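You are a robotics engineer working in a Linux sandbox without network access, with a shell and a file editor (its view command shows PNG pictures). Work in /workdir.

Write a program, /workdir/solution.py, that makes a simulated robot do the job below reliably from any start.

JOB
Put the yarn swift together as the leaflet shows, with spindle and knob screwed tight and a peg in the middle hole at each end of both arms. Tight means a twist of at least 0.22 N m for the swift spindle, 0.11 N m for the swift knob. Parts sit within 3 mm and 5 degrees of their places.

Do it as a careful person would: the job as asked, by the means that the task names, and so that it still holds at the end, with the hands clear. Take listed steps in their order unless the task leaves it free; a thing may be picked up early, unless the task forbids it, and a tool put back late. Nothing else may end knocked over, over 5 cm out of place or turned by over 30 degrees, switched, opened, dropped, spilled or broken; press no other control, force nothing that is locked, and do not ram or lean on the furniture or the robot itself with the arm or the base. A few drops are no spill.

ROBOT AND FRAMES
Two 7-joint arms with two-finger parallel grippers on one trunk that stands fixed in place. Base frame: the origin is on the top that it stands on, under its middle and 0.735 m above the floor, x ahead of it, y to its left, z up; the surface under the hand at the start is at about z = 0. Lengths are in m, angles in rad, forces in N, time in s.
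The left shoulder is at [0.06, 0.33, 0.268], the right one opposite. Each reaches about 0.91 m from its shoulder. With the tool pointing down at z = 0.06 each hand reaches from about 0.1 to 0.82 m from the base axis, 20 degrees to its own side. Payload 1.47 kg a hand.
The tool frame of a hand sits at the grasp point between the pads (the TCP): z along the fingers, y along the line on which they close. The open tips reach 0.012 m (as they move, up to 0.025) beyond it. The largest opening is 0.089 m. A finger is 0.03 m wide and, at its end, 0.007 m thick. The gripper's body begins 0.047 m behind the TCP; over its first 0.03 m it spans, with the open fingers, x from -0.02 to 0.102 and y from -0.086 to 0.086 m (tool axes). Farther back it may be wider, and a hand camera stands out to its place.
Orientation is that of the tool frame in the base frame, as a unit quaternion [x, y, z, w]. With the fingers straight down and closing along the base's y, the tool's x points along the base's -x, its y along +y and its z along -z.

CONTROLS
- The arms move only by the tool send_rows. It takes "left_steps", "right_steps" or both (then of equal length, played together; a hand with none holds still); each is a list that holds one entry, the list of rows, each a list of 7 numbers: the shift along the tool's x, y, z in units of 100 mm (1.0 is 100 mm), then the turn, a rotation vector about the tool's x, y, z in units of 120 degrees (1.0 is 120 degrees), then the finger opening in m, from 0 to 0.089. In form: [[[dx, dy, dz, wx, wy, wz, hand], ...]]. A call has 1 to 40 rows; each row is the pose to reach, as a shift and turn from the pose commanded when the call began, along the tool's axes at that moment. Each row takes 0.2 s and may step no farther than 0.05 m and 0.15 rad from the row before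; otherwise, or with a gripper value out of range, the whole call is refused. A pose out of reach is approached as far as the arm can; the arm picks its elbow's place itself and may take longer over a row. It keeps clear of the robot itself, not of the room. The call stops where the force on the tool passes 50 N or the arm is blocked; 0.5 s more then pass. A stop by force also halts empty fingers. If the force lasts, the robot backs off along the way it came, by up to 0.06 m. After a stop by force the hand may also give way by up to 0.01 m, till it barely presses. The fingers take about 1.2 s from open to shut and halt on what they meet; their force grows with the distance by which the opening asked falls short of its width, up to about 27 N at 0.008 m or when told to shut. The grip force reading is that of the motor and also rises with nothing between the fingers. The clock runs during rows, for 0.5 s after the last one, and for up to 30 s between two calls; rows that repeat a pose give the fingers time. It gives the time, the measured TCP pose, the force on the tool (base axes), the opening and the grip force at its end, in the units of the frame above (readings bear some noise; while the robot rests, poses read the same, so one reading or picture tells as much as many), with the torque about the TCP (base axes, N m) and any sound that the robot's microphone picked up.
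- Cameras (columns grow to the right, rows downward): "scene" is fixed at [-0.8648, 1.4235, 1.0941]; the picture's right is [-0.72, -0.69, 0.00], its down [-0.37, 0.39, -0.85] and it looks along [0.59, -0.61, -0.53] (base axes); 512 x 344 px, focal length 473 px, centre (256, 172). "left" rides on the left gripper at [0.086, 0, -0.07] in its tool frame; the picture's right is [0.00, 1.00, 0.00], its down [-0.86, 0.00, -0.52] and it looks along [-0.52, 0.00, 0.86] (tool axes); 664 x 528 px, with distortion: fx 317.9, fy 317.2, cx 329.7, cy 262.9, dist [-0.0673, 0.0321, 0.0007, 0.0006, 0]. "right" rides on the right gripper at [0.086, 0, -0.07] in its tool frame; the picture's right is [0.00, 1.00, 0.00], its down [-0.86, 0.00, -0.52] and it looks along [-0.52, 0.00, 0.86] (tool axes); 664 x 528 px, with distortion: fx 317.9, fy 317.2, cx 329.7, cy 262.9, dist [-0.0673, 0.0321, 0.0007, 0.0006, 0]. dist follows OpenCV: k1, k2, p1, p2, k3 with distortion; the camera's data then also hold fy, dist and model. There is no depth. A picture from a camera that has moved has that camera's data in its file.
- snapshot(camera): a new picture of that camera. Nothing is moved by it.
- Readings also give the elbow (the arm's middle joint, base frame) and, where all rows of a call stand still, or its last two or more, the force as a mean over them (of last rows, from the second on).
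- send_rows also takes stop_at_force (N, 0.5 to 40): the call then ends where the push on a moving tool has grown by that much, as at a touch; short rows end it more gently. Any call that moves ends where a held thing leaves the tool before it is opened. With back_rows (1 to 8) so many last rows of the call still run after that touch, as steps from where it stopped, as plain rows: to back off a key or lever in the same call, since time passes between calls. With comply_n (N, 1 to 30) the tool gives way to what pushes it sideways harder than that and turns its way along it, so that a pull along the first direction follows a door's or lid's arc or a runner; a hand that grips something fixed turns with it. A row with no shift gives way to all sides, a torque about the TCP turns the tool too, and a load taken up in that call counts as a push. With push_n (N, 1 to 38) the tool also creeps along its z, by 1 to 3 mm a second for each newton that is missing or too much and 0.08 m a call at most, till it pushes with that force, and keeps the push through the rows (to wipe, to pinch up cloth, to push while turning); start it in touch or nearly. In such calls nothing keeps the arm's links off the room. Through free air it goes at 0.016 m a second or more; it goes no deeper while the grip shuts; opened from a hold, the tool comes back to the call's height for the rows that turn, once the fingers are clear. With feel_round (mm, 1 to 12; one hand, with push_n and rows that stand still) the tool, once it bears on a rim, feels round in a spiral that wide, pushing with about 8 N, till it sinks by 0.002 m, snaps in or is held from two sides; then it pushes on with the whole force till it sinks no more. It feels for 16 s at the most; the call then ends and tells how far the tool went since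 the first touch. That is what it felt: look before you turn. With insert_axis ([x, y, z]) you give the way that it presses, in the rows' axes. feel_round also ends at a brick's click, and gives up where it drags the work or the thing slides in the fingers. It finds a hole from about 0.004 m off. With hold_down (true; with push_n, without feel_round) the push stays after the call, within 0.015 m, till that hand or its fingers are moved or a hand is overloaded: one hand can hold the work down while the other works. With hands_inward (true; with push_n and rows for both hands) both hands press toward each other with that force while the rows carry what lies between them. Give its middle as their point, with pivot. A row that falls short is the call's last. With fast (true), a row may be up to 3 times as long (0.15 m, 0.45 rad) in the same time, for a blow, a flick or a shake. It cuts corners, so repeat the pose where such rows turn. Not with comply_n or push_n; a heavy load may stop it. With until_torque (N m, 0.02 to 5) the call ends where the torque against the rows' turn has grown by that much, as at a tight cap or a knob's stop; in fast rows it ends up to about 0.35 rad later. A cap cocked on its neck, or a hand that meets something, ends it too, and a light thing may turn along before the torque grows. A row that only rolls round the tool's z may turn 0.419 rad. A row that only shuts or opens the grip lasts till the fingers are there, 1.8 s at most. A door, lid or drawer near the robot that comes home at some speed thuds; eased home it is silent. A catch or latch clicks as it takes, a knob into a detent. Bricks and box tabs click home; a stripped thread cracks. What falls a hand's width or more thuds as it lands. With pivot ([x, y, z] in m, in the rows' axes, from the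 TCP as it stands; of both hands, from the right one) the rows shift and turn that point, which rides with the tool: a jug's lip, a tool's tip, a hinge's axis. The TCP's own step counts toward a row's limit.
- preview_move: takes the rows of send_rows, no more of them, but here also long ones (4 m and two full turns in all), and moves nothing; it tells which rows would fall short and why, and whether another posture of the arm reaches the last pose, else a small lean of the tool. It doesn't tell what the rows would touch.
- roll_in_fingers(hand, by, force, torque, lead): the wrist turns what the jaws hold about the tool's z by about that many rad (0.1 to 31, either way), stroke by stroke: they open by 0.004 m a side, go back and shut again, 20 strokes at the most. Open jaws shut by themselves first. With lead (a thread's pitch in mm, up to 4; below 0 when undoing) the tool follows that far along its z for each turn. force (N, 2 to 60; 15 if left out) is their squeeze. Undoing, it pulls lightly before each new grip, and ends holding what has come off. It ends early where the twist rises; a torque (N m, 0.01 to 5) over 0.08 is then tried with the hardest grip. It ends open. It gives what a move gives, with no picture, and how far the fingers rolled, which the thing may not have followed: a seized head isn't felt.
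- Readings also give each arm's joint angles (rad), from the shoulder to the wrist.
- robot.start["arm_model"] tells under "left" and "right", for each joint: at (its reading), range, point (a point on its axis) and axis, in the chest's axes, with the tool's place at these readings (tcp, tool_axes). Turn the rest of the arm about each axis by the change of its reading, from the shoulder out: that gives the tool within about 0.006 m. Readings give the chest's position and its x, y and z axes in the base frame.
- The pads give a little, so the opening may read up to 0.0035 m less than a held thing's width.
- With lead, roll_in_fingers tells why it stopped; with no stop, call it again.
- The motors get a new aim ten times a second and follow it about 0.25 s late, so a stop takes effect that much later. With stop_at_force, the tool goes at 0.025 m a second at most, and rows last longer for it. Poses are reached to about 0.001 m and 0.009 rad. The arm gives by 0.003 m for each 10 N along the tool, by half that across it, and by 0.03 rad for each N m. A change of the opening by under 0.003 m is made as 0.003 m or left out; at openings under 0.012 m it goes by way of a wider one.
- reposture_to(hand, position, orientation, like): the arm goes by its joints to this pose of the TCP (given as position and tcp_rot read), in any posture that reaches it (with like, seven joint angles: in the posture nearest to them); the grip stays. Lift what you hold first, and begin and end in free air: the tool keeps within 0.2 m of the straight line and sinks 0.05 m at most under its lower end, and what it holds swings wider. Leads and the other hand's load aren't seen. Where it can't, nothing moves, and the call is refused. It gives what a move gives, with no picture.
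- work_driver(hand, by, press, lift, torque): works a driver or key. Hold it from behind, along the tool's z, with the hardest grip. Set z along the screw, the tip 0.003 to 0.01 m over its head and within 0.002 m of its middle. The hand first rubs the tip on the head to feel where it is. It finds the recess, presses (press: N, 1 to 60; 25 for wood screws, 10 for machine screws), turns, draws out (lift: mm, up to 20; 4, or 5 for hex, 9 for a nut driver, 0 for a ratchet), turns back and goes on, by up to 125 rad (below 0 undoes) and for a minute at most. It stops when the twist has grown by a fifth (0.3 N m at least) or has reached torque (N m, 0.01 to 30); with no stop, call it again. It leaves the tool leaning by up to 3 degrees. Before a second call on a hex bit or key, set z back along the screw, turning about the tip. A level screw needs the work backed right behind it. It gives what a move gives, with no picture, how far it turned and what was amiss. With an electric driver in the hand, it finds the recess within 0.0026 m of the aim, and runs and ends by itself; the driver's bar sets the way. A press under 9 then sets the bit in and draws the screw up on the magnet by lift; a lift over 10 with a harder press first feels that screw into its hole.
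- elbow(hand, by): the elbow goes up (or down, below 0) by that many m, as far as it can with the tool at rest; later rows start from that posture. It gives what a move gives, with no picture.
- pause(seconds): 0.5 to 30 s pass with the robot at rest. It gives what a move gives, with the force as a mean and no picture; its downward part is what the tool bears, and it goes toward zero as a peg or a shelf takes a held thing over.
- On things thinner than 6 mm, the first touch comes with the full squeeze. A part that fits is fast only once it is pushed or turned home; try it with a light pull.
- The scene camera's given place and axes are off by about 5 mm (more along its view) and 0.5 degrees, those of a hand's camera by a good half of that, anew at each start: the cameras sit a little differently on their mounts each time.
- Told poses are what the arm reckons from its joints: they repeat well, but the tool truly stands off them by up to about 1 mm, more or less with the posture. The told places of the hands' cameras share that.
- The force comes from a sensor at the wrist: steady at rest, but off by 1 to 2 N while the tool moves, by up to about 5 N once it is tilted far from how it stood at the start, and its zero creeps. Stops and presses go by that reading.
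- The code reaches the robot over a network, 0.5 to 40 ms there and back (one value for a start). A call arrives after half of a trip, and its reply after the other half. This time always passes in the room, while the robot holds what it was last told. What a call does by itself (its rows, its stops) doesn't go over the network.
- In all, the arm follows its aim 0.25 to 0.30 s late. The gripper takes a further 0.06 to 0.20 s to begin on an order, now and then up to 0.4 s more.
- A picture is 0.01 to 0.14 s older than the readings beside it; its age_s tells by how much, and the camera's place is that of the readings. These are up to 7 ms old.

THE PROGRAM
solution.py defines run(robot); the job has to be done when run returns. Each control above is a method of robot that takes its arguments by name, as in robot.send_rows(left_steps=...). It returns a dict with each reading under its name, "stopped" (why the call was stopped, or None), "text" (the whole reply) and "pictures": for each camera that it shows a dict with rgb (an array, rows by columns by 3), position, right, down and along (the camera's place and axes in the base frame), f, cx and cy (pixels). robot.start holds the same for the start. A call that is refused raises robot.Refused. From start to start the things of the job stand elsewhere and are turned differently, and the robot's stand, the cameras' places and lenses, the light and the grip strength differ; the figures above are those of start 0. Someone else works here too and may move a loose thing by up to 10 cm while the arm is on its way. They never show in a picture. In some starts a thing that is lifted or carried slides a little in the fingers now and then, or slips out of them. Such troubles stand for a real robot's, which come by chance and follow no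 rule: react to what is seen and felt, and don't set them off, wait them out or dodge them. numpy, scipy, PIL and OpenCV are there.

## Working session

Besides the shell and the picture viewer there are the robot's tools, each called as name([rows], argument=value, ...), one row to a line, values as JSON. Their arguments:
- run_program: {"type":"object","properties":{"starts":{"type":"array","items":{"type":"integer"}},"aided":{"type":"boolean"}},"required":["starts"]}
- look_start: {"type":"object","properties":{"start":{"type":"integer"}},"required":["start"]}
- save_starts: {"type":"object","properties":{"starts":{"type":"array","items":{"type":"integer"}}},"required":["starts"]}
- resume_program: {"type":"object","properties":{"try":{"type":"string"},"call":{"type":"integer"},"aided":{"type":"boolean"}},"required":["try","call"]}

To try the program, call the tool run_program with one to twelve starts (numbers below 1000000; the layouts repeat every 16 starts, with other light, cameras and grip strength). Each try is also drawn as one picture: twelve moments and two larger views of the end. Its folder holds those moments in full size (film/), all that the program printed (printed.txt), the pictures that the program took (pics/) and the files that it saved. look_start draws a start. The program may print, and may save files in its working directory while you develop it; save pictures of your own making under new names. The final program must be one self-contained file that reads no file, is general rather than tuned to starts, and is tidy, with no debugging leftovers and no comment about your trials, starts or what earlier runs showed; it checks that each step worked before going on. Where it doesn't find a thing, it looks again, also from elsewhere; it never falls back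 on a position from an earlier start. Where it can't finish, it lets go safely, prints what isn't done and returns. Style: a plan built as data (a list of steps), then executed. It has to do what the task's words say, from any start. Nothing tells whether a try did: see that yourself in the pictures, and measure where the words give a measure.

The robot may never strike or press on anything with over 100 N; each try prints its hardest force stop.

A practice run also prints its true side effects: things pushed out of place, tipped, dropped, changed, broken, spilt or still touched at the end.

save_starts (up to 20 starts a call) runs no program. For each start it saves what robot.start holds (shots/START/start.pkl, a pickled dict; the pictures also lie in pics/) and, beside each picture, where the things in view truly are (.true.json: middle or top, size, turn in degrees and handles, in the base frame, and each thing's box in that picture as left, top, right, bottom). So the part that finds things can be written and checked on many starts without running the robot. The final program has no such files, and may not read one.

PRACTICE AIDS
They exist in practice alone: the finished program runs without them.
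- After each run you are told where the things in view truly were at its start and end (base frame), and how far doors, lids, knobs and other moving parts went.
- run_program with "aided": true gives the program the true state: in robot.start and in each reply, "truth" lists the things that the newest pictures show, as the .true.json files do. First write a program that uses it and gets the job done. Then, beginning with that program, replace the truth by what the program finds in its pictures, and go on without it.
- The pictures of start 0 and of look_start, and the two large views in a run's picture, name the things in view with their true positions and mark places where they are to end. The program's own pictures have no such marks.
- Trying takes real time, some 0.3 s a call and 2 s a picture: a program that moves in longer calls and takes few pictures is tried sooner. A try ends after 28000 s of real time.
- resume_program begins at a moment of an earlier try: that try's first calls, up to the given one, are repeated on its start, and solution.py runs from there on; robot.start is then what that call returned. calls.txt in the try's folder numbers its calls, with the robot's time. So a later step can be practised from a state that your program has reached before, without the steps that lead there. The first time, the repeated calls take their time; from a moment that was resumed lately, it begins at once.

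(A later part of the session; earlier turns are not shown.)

```bash
cd /workdir && cat src/e_work.py src/f_job.py
```

```text
# ---------------------------------------------------------------- handling parts

YAWS = np.arange(24) * PI / 12
TIP = finger_reach(0.0)
HOVER = 0.05    # how far above a grasp the hand stops to look
GRIP_HEIGHTS = {RING: 0.001, KNOB: 0.005, SPINDLE: 0.005, PEG: 0.055}    # of the finger tips on a standing part


@dataclass
class Grasp:
    hand: Hand
    tcp: np.ndarray
    opening: float
    direct: bool    # whether the part can go from this grip straight to its place


def grips(part):
    """Ways to take a part as it lies: the tool's pose, how much higher it may stand, its drawback, if it is direct."""
    shape, frame, axis = part.shape, part.pose, part.pose[:3, 2]
    if shape.length:
        for end, (offset, drawback) in itertools.product((0, PI), ((0.038, 0), (0.055, 0.5), (0.0, 0.2))):
            yield (frame @ about(z=end) @ shift(offset, 0, TIP + 0.003) @ tool(0), 0.005, drawback,
                   offset > 0 and tilt(frame) < 0.1)
    elif axis[2] > 0.6:
        centre = apply(frame, [(0, 0, GRIP_HEIGHTS[shape] + 0.003)])[0]
        leaning = tilt(frame) > 0.09
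        for yaw in heading(axis) + np.array([0, PI]) if leaning else YAWS:
            for pitch, offset in itertools.product((0, -0.25, 0.25, -0.42, 0.42), (0, -0.008, 0.008)):
                tcp = pose(centre) @ tool(yaw, pitch) @ shift(offset, 0, 0.003 - TIP)
                yield tcp, 0.0035, abs(pitch) + 20 * abs(offset), not (pitch or offset or leaning)
    else:
        along = 0.05 if shape is PEG else shape.height / 2
        for pitch in (-0.26, -0.12):
            centre = apply(frame, [(0, 0, along)])[0]
            yield (pose(centre) @ tool(heading(axis) + PI, pitch) @ shift(0, 0, -0.014), 0.012, 1 + 3 * pitch, True)


def turns(shape):
    """The turns about its axis that leave a part looking the same."""
    return [about(z=yaw) for yaw in ((0, PI) if shape.length else YAWS)]


class Bench:
    """The two hands at the table: seeing, taking and setting down."""

    def __init__(self, robot, parts):
        self.scene = Scene(parts)
        self.parts = self.scene.parts
        self.left, self.right = self.hands = [Hand(robot, side) for side in SHOULDERS]

    def other(self, hand):
        return self.left if hand is self.right else self.right

    def mounted(self):
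        return [part for part in self.scene.known() if part.mounted]

    # Getting about

    def route(self, hand, goal):
        return hand.route(goal, Terrain(self.scene, 0.014, *([hand.load] if hand.load else [])))

    def park(self, hand):
        rest = hand.unpolar(0.42, 1.4 * hand.outward, 0.33, -PI)
        if apart(hand.tcp, rest)[0] > 0.03:
            hand.play(self.route(hand, rest))

    def travel(self, hand, goal):
        self.park(self.other(hand))
        hand.play(self.route(hand, goal))

    def first_in_reach(self, options, what):
        """The cheapest of the options (cost, hand, tool pose, height to come down from, ...) that the arm can reach."""
        for option in sorted((each for each in options if each[0] < math.inf), key=lambda each: each[0])[:30]:
            _, hand, tcp, above = option[:4]
            self.park(self.other(hand))
            try:
                if hand.reaches(self.route(hand, shift(z=above) @ tcp) + [tcp]):
                    return option
            except Setback:
                continue
        raise Setback(f'no hand has a free way {what}')

    # Seeing

    def survey(self, radius=0.37):
        """Pictures of the whole table, by hand."""
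        views = {}
        for hand in self.hands:
            for azimuth in (1.15, 0.4, -0.35, -1.1):
                self.travel(hand, hand.unpolar(radius, azimuth * hand.outward, 0.33, -PI) @ about(y=0.1))
                views.setdefault(hand, []).append(hand.look())
        return views

    def calibrate(self, hand, foot, views):
        """Find how the camera sits on the hand, by looking at the foot from all round."""
        azimuth = heading(foot.middle - hand.shoulder)
        for twist, height in ((-2.6, 0.2), (-0.8, 0.1), (-2.2, 0.075), (-3.8, 0.075), (-5.3, 0.1)):
            self.travel(hand, shift(*foot.middle[:2], height) @ tool(azimuth + twist))
            views = views + [hand.look()]
        hand.mount[:] = 0
        found = fit([foot.at(squared(foot))], views, FLAT, reach=14, mount=hand.mount)
        if min(found.share(view=len(views) - k) for k in range(1, 6)) < 0.3 or found.quality < 0.7:
            hand.mount[:] = 0
            raise Setback(f'the {hand.side} camera does not see the {foot.name} in the same place from all sides')

    def locate(self, part, hand):
        """Measure a loose part from where the hand stands; if it is not where it was, look farther and farther."""
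        views = [hand.look()]
        found = measure(part, views, self.scene.known(part), reach=14)
        if found.quality < 0.7:
            nearby = self.scene.search(part, views, around=part.middle, radius=0.15)
            found = nearby if nearby and nearby.quality > found.quality else found
        if found.quality > 0.55:
            part.pose = found.pose
        else:
            self.seek(part, hand)

    def seek(self, part, hand):
        """Find a part that has left its place: first from above that place, then all over the table."""
        last, part.pose = part.middle, None
        radius, azimuth = hand.polar(pose(last))[:2]
        views = []
        for turn in (-0.2, 0.2):
            self.travel(hand, hand.unpolar(np.clip(radius + 0.03, 0.27, 0.6), azimuth + turn, 0.26, -PI + 2 * turn))
            views.append(hand.look())
        found = self.scene.search(part, views, around=last)
        if found is None:
            found = self.scene.search(part, sum(self.survey().values(), []))
        if found is None:
            raise Setback(f'the {part.name} is nowhere to be seen')
        part.pose = found.pose

    def sight_swift(self, view, *without):
        """Measure what stands mounted, as one body."""
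        parts = [part for part in self.mounted() if part not in without]
        found = fit(parts, [view], MOUNTED, swing=0.05, reach=14, others=self.scene.known(*parts))
        if found.share() < 0.4:
            raise Setback('the swift is not seen where it stood')
        for part, fitted in zip(parts, found.parts):
            part.pose = fitted.pose

    def sight_load(self, hand, view):
        """Measure how the load sits in the fingers."""
        load = hand.load
        found = fit([load], [view], IN_FINGERS, placed(hand.tcp, apply(hand.tcp, [(0, 0, 0.015)])[0]), reach=11)
        if found.share() < 0.3:
            raise Setback(f'the {load.name} is not seen in the fingers as it was taken')
        load.pose, hand.grip = found.pose, inv(hand.tcp) @ found.pose

    # Taking and setting down

    def choose_grasp(self, part, seat):
        terrain, options = Terrain(self.scene, 0.003, part), []
        seats = np.array([seat @ turn for turn in turns(part.shape)])
        for tcp, spare, drawback, direct in grips(part):
            for gap, cramped in ((0.018, 0), (0.009, 0.6)):
                opening = round(part.shape.width + gap + 0.004 * (part.shape is PEG), 3)
                points = np.vstack([gripper_points(opening), gripper_points(part.shape.width)])
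                rise = max(0.0008 - terrain.clearance(apply(tcp, points)), 0)
                if rise <= spare:
                    break
            else:
                continue
            tcp = shift(z=rise) @ tcp
            for hand in self.hands:
                cost = hand.strain(tcp)
                if cost < math.inf:
                    onward = min(hand.strain(each) for each in seats @ inv(part.pose) @ tcp) if direct else math.inf
                    distance, angle = apart(hand.aim, shift(z=HOVER) @ tcp)
                    cost += drawback + cramped + 100 * rise + min(onward, 4) + min(10 * distance + angle, 0.5)
                    options.append((cost, hand, tcp, HOVER, opening, onward < 4))
        _, hand, tcp, _, opening, direct = self.first_in_reach(options, f'to the {part.name}')
        return Grasp(hand, tcp, opening, direct)

    def pick(self, part, seat):
        """Take the part up, in a grip from which it can go to its seat if there is one."""
        grasp = self.choose_grasp(part, seat)
        for _ in range(4):
            self.travel(grasp.hand, shift(z=HOVER) @ grasp.tcp)
            grasp.hand.set_opening(grasp.opening)
            self.locate(part, grasp.hand)
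            grasp = self.choose_grasp(part, seat)
            distance, angle = apart(grasp.hand.aim, shift(z=HOVER) @ grasp.tcp)
            if distance < 0.012 and angle < 0.2:
                break
        else:
            raise Setback(f'the {part.name} is seen in another place at every look')
        hand = grasp.hand
        hand.set_opening(grasp.opening)
        self.close_on(hand, part, grasp.tcp)
        hand.rise(0.02, step=0.005)
        return grasp

    def close_on(self, hand, part, tcp):
        """Come down round the part, see that it is still there, and grip it."""
        hand.glide(shift(z=hand.aim[2, 3] - tcp[2, 3]) @ tcp)
        if hand.lower(tcp[2, 3], 5, 0.004):
            if hand.tcp[2, 3] > tcp[2, 3] + 0.003:
                raise Setback(f'the fingers met something on their way down to the {part.name}')
            hand.rise(0.002)
        found = fit([part], [hand.look()], BETWEEN_FINGERS, shift(*part.middle), reach=8, others=self.scene.known(part))
        if found.share() < 0.3 or apart(found.pose, part.pose)[0] > 0.005:
            raise Setback(f'the {part.name} is not between the fingers')
        opening = hand.opening
        hand.set_opening(0.0)
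        if not -0.004 < hand.width - part.shape.width < 0.005:
            width = hand.width
            hand.set_opening(opening)
            raise Setback(f'the fingers closed to {width * 1000:.0f} mm, which is not the width of the {part.name}')
        grip = inv(hand.tcp) @ found.pose
        if part.shape.length:
            grip = placed(about(z=-wrap(heading(grip[:3, 0]), PI)) @ grip, grip[:3, 3])
        hand.taken_at = hand.tcp
        hand.load, hand.grip = part, shift(y=-apply(grip, [(0, 0, part.shape.height / 2)])[0, 1]) @ grip

    def release(self, hand):
        hand.load = None
        hand.set_opening(round(hand.width + 0.014, 3))

    def set_down(self, hand):
        """Lay the load on a free spot of the board, tilted as it was taken."""
        part, terrain, options = hand.load, Terrain(self.scene, 0.022, hand.load), []
        body = np.vstack([hand.body(), gripper_points(round(hand.width + 0.014, 3))])
        here = hand.taken_at
        middle = apply(here @ hand.grip, [(0, 0, part.shape.height / 2)])[0]
        for spot in apply(self.scene.board.pose, box(np.arange(-0.4, 0.41, 0.04), np.arange(-0.11, 0.12, 0.037), (0,))):
            for yaw in YAWS[::3]:
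                tcp = pose(spot, (0, 0, yaw)) @ shift(*-middle) @ here
                tcp = shift(z=BOARD_TOP - apply(tcp, body)[:, 2].min()) @ tcp
                cost = hand.strain(tcp) + min(self.other(hand).strain(pose(spot) @ tool(PI)), 1) / 2
                if cost < math.inf and terrain.clearance(apply(tcp, body)) > -0.001:
                    distance, angle = apart(hand.aim, tcp)
                    options.append((cost + 3 * distance + 0.2 * angle, hand, tcp, 0.02))
        tcp = self.first_in_reach(options, f'to set the {part.name} down')[2]
        self.travel(hand, shift(z=0.02) @ tcp)
        hand.lower(tcp[2, 3] - 0.006, 3, 0.002)
        self.release(hand)
        part.pose = squared(part)
        hand.rise(HOVER)
        self.locate(part, hand)

    def fetch(self, part, seat):
        """Get the part into a hand that can seat it; set it down and take it anew if the first grip will not do."""
        for _ in range(3):
            grasp = self.pick(part, seat)
            if grasp.direct:
                return grasp.hand
            self.set_down(grasp.hand)
        raise Setback(f'the {part.name} cannot be gripped so that it reaches its place')
# ---------------------------------------------------------------- the job

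TAPS = [(0, 0), (1.3, 0), (-1.3, 0), (0, 1.3), (0, -1.3), (2.0, 1.3), (-2.0, -1.3), (2.0, -1.3), (-2.0, 1.3)]   # mm
STROKE = (-0.75, -5.45)     # the tool's twist at the beginning and the end of a screwing stroke


class Job(Bench):
    """The steps that the plan is made of."""

    def take_stock(self, step):
        """Find the board and all the parts."""
        views = self.survey()
        every = sum(views.values(), [])
        self.scene.find_board(every)
        foot = self.parts['lower foot']
        found = self.scene.search(foot, every, around=self.scene.board.middle, radius=0.06)
        if found is None:
            raise Setback('the lower foot is not seen on the board')
        foot.pose = found.pose
        for hand in self.hands:
            self.calibrate(hand, foot, views[hand])
        for part in self.parts.values():
            found = self.scene.search(part, every)
            part.pose = found and found.pose
        self.scene.find_board(every)
        foot.mounted = True

    def seat(self, step):
        return self.parts[step.on].pose @ step.offset

    def choose_seating(self, hand, step):
        """How to turn the load on its seat, so that the hand has room and reach."""
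        terrain, options, here = Terrain(self.scene, 0.004, hand.load), [], hand.polar(hand.aim, hand.twist)
        for turn in turns(hand.load.shape):
            tcp = shift(z=step.rest) @ self.seat(step) @ turn @ inv(hand.grip)
            if terrain.clearance(apply(tcp, gripper_points(round(hand.width + 0.014, 3)))) > -0.003:
                change = hand.polar(tcp) - here
                cost = hand.strain(tcp) + 0.1 * abs(change[1] + change[3])
                options.append((cost, hand, tcp, step.entry - step.rest + 0.03, turn))
        return self.first_in_reach(options, f'to the place of the {step.part}')[4]

    def feel_in(self, hand, step, goal):
        """Lower the load onto its seat, trying a little to each side where it meets a rim.  Returns if it got there."""
        floor, rim = goal[2, 3] + step.rest, goal[2, 3] + step.entry
        for tap in TAPS:
            aside = about(z=heading(goal[:3, 1]) + PI / 2)[:3, :2] @ tap / 1000
            hand.glide(shift(*aside) @ shift(z=step.entry + 0.004) @ goal, 0.01)
            if not hand.lower(max(rim - 0.005, floor - 0.003), 3, 0.001) or hand.tcp[2, 3] < rim - 0.003:
                break
            hand.rise(0.003)
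        else:
            return False
        for tap in TAPS:
            hand.lower(floor - 0.003, 5, 0.0015)
            if hand.tcp[2, 3] < floor + 0.0018:
                return True
            hand.rise(0.003)
            hand.glide(shift(*aside) @ shift(z=hand.aim[2, 3] - goal[2, 3]) @ goal @ shift(*np.divide(tap, 2000)))
        return False

    def put(self, step):
        """Bring a part to its seat."""
        part = self.parts[step.part]
        hand = self.fetch(part, self.seat(step))
        turn = self.choose_seating(hand, step)
        for _ in range(3):
            self.travel(hand, shift(z=step.entry + 0.03) @ self.seat(step) @ turn @ inv(hand.grip))
            view, free_force = hand.look(), hand.force
            self.sight_load(hand, view)
            self.sight_swift(view)
            if self.feel_in(hand, step, self.seat(step) @ turn @ inv(hand.grip)):
                break
        else:
            raise Setback(f'the {part.name} does not go into its place')
        hand.ease(free_force)
        self.release(hand)
        part.pose, part.mounted = shift(z=step.rest) @ self.seat(step) @ turn, True
        hand.rise(HOVER)
        self.sight_swift(hand.look())

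    def on_axis(self, hand, part, twist):
        """The tool's pose for turning a standing part."""
        place = apply(part.pose, [(0, 0, 0.008 + TIP)])[0]
        return pose(place) @ tool(heading(place - hand.shoulder) + twist)

    def straddle(self, hand, part, twist):
        """Grip a standing part from above."""
        hand.play(self.route(hand, shift(z=HOVER) @ self.on_axis(hand, part, twist)))
        hand.set_opening(part.shape.width + 0.016)
        self.sight_swift(hand.look())
        tcp = self.on_axis(hand, part, twist)
        hand.glide(shift(z=HOVER) @ tcp)
        if hand.lower(tcp[2, 3], 5, 0.004):
            raise Setback(f'the fingers met something on their way down to the {part.name}')
        hand.set_opening(0.0)

    def run_down(self, hand, part):
        """Turn a part down its thread, stroke by stroke, till it bears."""
        for _ in range(12):
            stroke = hand.twist - STROKE[1]
            if hand.send([hand.aim @ about(z=stroke * k / 39) for k in range(1, 40)], push_n=7, until_torque=0.15):
                return
            hand.set_opening(part.shape.width + 0.012)
            start, end = hand.polar(hand.tcp, hand.twist), hand.polar(self.on_axis(hand, part, STROKE[0]))
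            hand.aim = hand.tcp
            hand.play(hand.arc(start, end))
            hand.set_opening(0.0)
        raise Setback(f'the {part.name} turns and turns without coming to bear')

    def steady(self, holder, foot):
        """Hold a foot by its end, leaning away from the middle."""
        options = []
        for end, pitch in itertools.product((0, PI), (-0.4, -0.25)):
            tcp = foot.pose @ about(z=end) @ shift(0.1, 0, 0.017) @ tool(PI, pitch) @ shift(z=-0.015)
            if Terrain(self.scene, 0.003, foot).clearance(apply(tcp, gripper_points(0.048))) > 0:
                options.append((holder.strain(tcp) + pitch - 9 * holder.outward * (tcp[1, 3] - foot.pose[1, 3]),
                                holder, tcp, HOVER))
        grip = inv(foot.pose) @ self.first_in_reach(options, f'to hold the {foot.name}')[2]
        self.travel(holder, shift(z=HOVER) @ foot.pose @ grip)
        holder.set_opening(0.048)
        holder.glide(shift(z=HOVER) @ foot.pose @ grip)
        if holder.lower((foot.pose @ grip)[2, 3], 5, 0.004):
            raise Setback(f'the fingers met something on their way down to the {foot.name}')
        holder.set_opening(0.0)


@dataclass
class Step:
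    action: object
    part: str = None
    on: str = None              # the part that it is placed by
    offset: np.ndarray = None   # its place in that part's frame
    entry: float = 0.0          # how far above its place it meets the rim or the tip
    rest: float = 0.0           # how far above its place it comes to rest on a thread
    torque: float = 0.0


CROSSWISE = about(z=PI / 2)
PARTS = {'lower foot': LOWER_FOOT, 'upper foot': UPPER_FOOT, 'lower arm': LOWER_ARM, 'upper arm': UPPER_ARM,
         **{f'peg {k}': PEG for k in range(1, 5)}, 'spindle': SPINDLE, 'knob': KNOB,
         'lower ring': RING, 'upper ring': RING, 'block': BLOCK}

PLAN = [
    Step(Job.take_stock),
    Step(Job.put, 'upper foot', 'lower foot', CROSSWISE, entry=0.022),
    Step(Job.put, 'spindle', 'lower foot', shift(z=0.022), entry=0.0165, rest=0.0063),
]


def run(robot):
    job = Job(robot, [Part(name, shape) for name, shape in PARTS.items()])
    for step in PLAN:
        step.action(job, step)
```

```bash
cd /workdir && cat mk.py shim.py sh.py x1.py; ls; ls runs
```

```text
"""mk.py final | mk.py [from=RUN:STEP] [stop=N] [x=FILE]"""
import sys,glob,base64,pickle
A=dict(a.split('=') if '=' in a else (a,1) for a in sys.argv[1:])
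src='\n\n\n'.join(open(f).read().strip('\n') for f in sorted(glob.glob('/workdir/src/*.py')))+'\n'
if 'final' not in A:
    state,call,step='',0,0
    if 'from' in A:
        run,k=A['from'].split(':');raw=open(f'/workdir/runs/{run}/state_{k}.pkl','rb').read();d=pickle.loads(raw)
        state,call,step=base64.b64encode(raw).decode(),d['call'],int(A.get('step',d['step'] if isinstance(d['step'],int) else 99))
        print('resume',run,'call',call,'step',step)
    src+=f"\nRESUME_STATE={state!r}\nRESUME_CALL={call}\nRESUME_STEP={step}\nSTOP_STEP={int(A.get('stop',99))}\n"+open('/workdir/shim.py').read()
    if 'x' in A: src+='\n'+open(A['x']).read()
compile(src,'solution.py','exec');open('/workdir/solution.py','w').write(src)


# ================================================================ DEV SHIM
import pickle, base64, time, traceback, os
np.set_printoptions(precision=4, suppress=True, linewidth=200)
_LOG = open('log.txt', 'w')
def log(*a):
    print(*a, file=_LOG, flush=True)
def _p(T):
    if T is None: return 'None'
    e = Rotation.from_matrix(T[:3, :3]).as_euler('ZYX', degrees=True)
    return '(%.1f %.1f %.1f y%.1f t%.1f)' % (*(T[:3, 3] * 1000), e[0], np.degrees(tilt(T)))
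class _Robot:
    def __init__(s, robot):
        s._r = robot; s.start = robot.start; s.Refused = robot.Refused; s.n = RESUME_CALL; s.shots = []; s.truth = robot.start.get('truth'); s.t = 0
    def __getattr__(s, name):
        def f(**kw):
            r = getattr(s._r, name)(**kw)
            s.n += 1
            if name == 'preview_move':
                if not r['text'].startswith('every'): log('      preview:', r['text'][:170])
                return r
            s.t = r.get('time', s.t)
            if r.get('truth'): s.truth = r['truth']
            if name != 'snapshot':
                side = kw.get('hand') or ('left' if 'left_steps' in kw else 'right')
                o = {k: v for k, v in kw.items() if 'steps' not in k}
                ex = ' | '.join(l for l in r['text'].split('\n') if not l.startswith(('left_', 'right_', 'chest', 'time', 'left joints', 'right joints', 'truth')))
                ex = ex.replace("the force on the tool changed by as much as was asked; the commanded pose now lies on the row's line, as far along as the tool got", 'TOUCH').replace('the torque grew by the amount asked; the commanded pose is now the measured one', 'TORQUE')
                log('      #%d %.0fs %s %s n%d %s' % (s.n, s.t, name[:4], side[0], len(kw.get(side + '_steps', [[]])[0]), o or ''), np.round(np.array(r[side + '_position']) * 1000, 1), 'w%.1f' % (r[side + '_width'] * 1000),
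                    'F', np.round(r[side + '_wrist_force'], 1), 'T', np.round(r[side + '_ft_torque'], 2), ex[:260])
            else:
                s.last = r
            return r
        return f
_look = Hand.look
def _dev_look(s):
    v = _look(s); R = s.robot; pic = dict(R.last['pictures'][s.side])
    pic['rgb'] = cv2.imencode('.jpg', pic['rgb'], [cv2.IMWRITE_JPEG_QUALITY, 97, cv2.IMWRITE_JPEG_SAMPLING_FACTOR, cv2.IMWRITE_JPEG_SAMPLING_FACTOR_444])[1]
    R.shots.append(dict(call=R.n, side=s.side, pic=pic, tcp=s.tcp, w=s.width, mount=s.mount.copy(), truth=R.last.get('truth'), grip=s.grip, load=s.load and s.load.name,
                        before={p.name: (p.pose, p.mounted) for p in JOB.parts.values()}))
    log('      #%d shot %d %s' % (R.n, len(R.shots) - 1, s.side)); return v
Hand.look = _dev_look
def terr(part):
    T = JOB.left.robot.truth
    if not T or part.pose is None: return ''
    key = {'lower foot': 'lower swift foot', 'upper foot': 'upper swift foot'}.get(part.name, [w for w in part.name.split() if w not in ('lower', 'upper')][0])
    T = [x for x in T if key in x['name'] and ('arm' not in part.name or (x['tilt'] > 90) == ('upper' in part.name))]
    if not T: return ''
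    c = part.shape.corners; mid = apply(part.pose, [(c.min(0) + c.max(0)) / 2])[0]
    x = min(T, key=lambda x: norm(x['centre'] - mid)); return 'err %s true %s y%.0f t%d' % (np.round((mid - x['centre']) * 1000, 1), x['centre'], x['yaw'], x['tilt'])
def truth(*keys):
    for x in JOB.left.robot.truth or []:
        if any(k in x['name'] for k in keys): log('   T', x['name'], x['centre'], x['yaw'], x['tilt'])
def _after(cls, name, text):
    f = getattr(cls, name, None)
    if f is None: return
    def g(s, *a, **k):
        t0 = time.process_time()
        try: r = f(s, *a, **k)
        except Setback as e:
            log('  !', name, e); raise
        if name in ('locate', 'sight_load', 'sight_swift', 'close_on') and JOB.left.robot.shots: JOB.left.robot.shots[-1]['after'] = {p.name: (p.pose, p.mounted) for p in JOB.parts.values()}
        log('   ', name, text(s, r, *a, **k), '%.1fs' % (time.process_time() - t0)); return r
    setattr(cls, name, g)
_fit = fit
def fit(*a, **k):
    global LAST
    LAST = _fit(*a, **k); return LAST
_after(Scene, 'search', lambda s, r, p, *a, **k: (p.name, r and ('q%.2f' % r.quality, _p(r.pose), terr(r.parts[0]))))
_after(Bench, 'calibrate', lambda s, r, h, *a: (h.side, np.round(h.mount * 1000, 1).tolist(), 'q%.2f' % LAST.quality))
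_after(Bench, 'locate', lambda s, r, p, h: (p.name, 'q%.2f' % LAST.quality, _p(p.pose), terr(p)))
_after(Bench, 'close_on', lambda s, r, h, p, t: (p.name, 'sh%.2f' % LAST.share(), _p(LAST.pose), terr(LAST.parts[0]), 'grip', _p(h.grip)))
_after(Bench, 'sight_load', lambda s, r, h, v: ('sh%.2f' % LAST.share(), 'grip', _p(h.grip), terr(h.load)))
_after(Bench, 'sight_swift', lambda s, r, *a: ('sh%.2f' % LAST.share(), [(p.name, '%.2f' % LAST.share(part=k), _p(p.pose)) for k, p in enumerate(LAST.parts) if p.shape.length or k == len(LAST.parts) - 1], terr(LAST.parts[0])))
_after(Bench, 'choose_grasp', lambda s, r, p, *a: (p.name, r.hand.side, np.round(r.hand.polar(r.tcp), 3).tolist(), r.opening, r.direct))
_after(Job, 'feel_in', lambda s, r, h, st, g: (r, 'goal', _p(g), 'off', np.round((h.tcp - g)[:3, 3] * 1000, 1)))
_init = Job.__init__
def _dev_init(s, robot, *a):
    global JOB
    _init(s, robot, *a); JOB = s
    if RESUME_STATE:
        st = pickle.loads(base64.b64decode(RESUME_STATE))
        for n, (T, m) in st['parts'].items():
            if n in s.parts: s.parts[n].pose, s.parts[n].mounted = T, m
        s.scene.board = Part('board', BOARD, st['board'])
        for h, d in zip(s.hands, st['hands']):
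            h.__dict__.update(d); h.load = h.load and s.parts[h.load]
Job.__init__ = _dev_init
def checkpoint(k):
    s = JOB; n = s.left.robot.n
    if s.scene.board is not None:
        pickle.dump(dict(call=n, step=k, board=s.scene.board.pose, parts={p.name: (p.pose, p.mounted) for p in s.parts.values()},
                         hands=[dict(mount=h.mount, aim=h.aim, opening=h.opening, grip=h.grip, taken_at=h.taken_at, load=h.load and h.load.name) for h in s.hands]), open('state_%s.pkl' % k, 'wb'))
    log('=== STEP', k, 'call', n)
def _wrap_step(k, st):
    act = st.action
    def a(job, step):
        checkpoint(k); log('===', act.__name__, step.part); return act(job, step)
    a.__name__ = act.__name__; a.__doc__ = act.__doc__
    st.action = a
_run = run
def run(robot):
    R = _Robot(robot)
    for k, st in enumerate(PLAN): _wrap_step(k, st)
    del PLAN[STOP_STEP:]
    n = len(PLAN)
    del PLAN[:RESUME_STEP]
    t0 = time.process_time()
    try:
        _run(R); checkpoint(n)
        if 'experiment' in globals(): experiment(JOB)
    except Exception:
        log(traceback.format_exc()); print(traceback.format_exc()[-700:])
    finally:
        pickle.dump(R.shots, open('shots.pkl', 'wb'))
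        print('calls', R.n, 'shots', len(R.shots), 'sim %.0f cpu %.0f' % (R.t, time.process_time() - t0))
"""sh.py RUN idx[:r:k]... : logged shots with the believed parts (blue on edge / red not)"""
from dev import *
import _all
def load_shots(run):
    S=pickle.load(open(f'/workdir/runs/{run}/shots.pkl','rb'))
    for s in S:
        if s['pic']['rgb'].ndim<3: s['pic']['rgb']=cv2.imdecode(s['pic']['rgb'],1)
    return S
def vw(s): return View(s['pic'],s['mount'].copy(),s['tcp'],s['w'])
def parts_of(d): return {n:Part(n,PARTS.get(n,RACK),T,m) for n,(T,m) in d.items() if T is not None}
def marked(view,parts,scale=1,gamma=0.75):
    im=draw(view,[],scale,gamma=gamma);S=[silhouettes(view,p) for p in parts]
    for k,p in enumerate(parts):
        o=outline(view,p,S[k],[s for j,g in enumerate(S) if j!=k for s in g])
        if o and len(o[0])>2:
            px=view.project(o[0]);off,st=find_edges(view,px,o[1],o[2],o[4],2)
            for u,a,b in zip(px,off,st): cv2.circle(im,tuple(((u+0.5)*scale-0.5).round().astype(int)),0 if scale<2 else 1,(0,80,255) if abs(a)<1.3 and b>4 else (255,255,0) if b<=4 else (255,0,255),-1)
    return im
if __name__=='__main__':
    S=load_shots(sys.argv[1]);ims=[]
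    for a in sys.argv[2:]:
        a=a.split(':');i=int(a[0]);s=S[i];v=vw(s);P=parts_of(s.get('after',s['before']))
        if len(a)>1:
            r=int(a[1]);k=max(1,round(300/r));im=marked(v,list(P.values()),k)
            c=v.project(P[a[2].replace('_',' ')].middle if len(a)>2 else apply(s['tcp'],[(0,0,0.035)])[0]).round().astype(int);u=min(max(c[0],r),664-r);w=min(max(c[1],r),528-r)
            im=im[(w-r)*k:(w+r)*k,(u-r)*k:(u+r)*k].copy()
        else: im=marked(v,list(P.values()))
        cv2.putText(im,str(i),(5,22),0,0.7,(255,255,255),2);ims.append(im)
    sheet(ims,cols=min(3,len(ims)) if len(ims)!=4 else 2)
def inch(h,by,n,**kw):
    for k in range(n):
        h.send([h.aim@about(z=by)]*3,**kw)
def experiment(J):
    L,R=J.hands;sp=J.parts['spindle'];lf=J.parts['lower foot']
    L.rise(0.1);J.park(L);J.straddle(R,sp,STROKE[0]);truth('spindle','lower')
    J.run_down(R,sp);R.look();truth('spindle','lower')
    R.set_opening(0.05);R.aim=R.tcp;R.rise(HOVER);sp.pose=lf.pose@shift(z=0.022);J.sight_swift(R.look());truth('spindle','lower')
    J.park(R);J.steady(L,lf);L.look();truth('spindle','lower')
    az=heading(sp.middle-R.shoulder)
    J.straddle(R,sp,-PI-az-0.9);truth('spindle','lower');checkpoint('held')
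    inch(R,0.02,14);R.look();truth('spindle','lower')
    inch(R,-0.02,16);R.look();truth('spindle','lower')
    for tq in (0.2,0.3,0.4,0.5):
        R.send([R.aim@about(z=0.012*k) for k in range(1,40)],until_torque=tq);R.look();truth('spindle','lower')
    R.set_opening(0.05);L.set_opening(0.05);R.rise(HOVER);L.rise(HOVER);J.sight_swift(R.look());truth('spindle','lower');checkpoint('tight')
_all.py
build.py
dev.py
e1.py
e2.py
e3.py
e4.py
e5.py
e6.py
e7.py
e8.py
lib0.py
lib1.py
mk.py
mont.py
o1.txt
o2.txt
parts1.py
pics
runs
sh.py
shim.py
shots
solution.py
src
start0
t1.py
t10.py
t11.py
t12.py
t13.py
t14.py
t15.py
t16.py
t2.py
t3.py
t4.py
t5.py
t6.py
t7.py
t8.py
t9.py
tab.py
vis1.py
x1.py
002_start0
003_start0
004_start15
005_start8
006_start8
007_start8
008_start8
009_start0
009_start15
010_start0
010_start12
010_start3
010_start9
011_start8
012_start8
013_start8
014_start8
015_start8
016_start8
```

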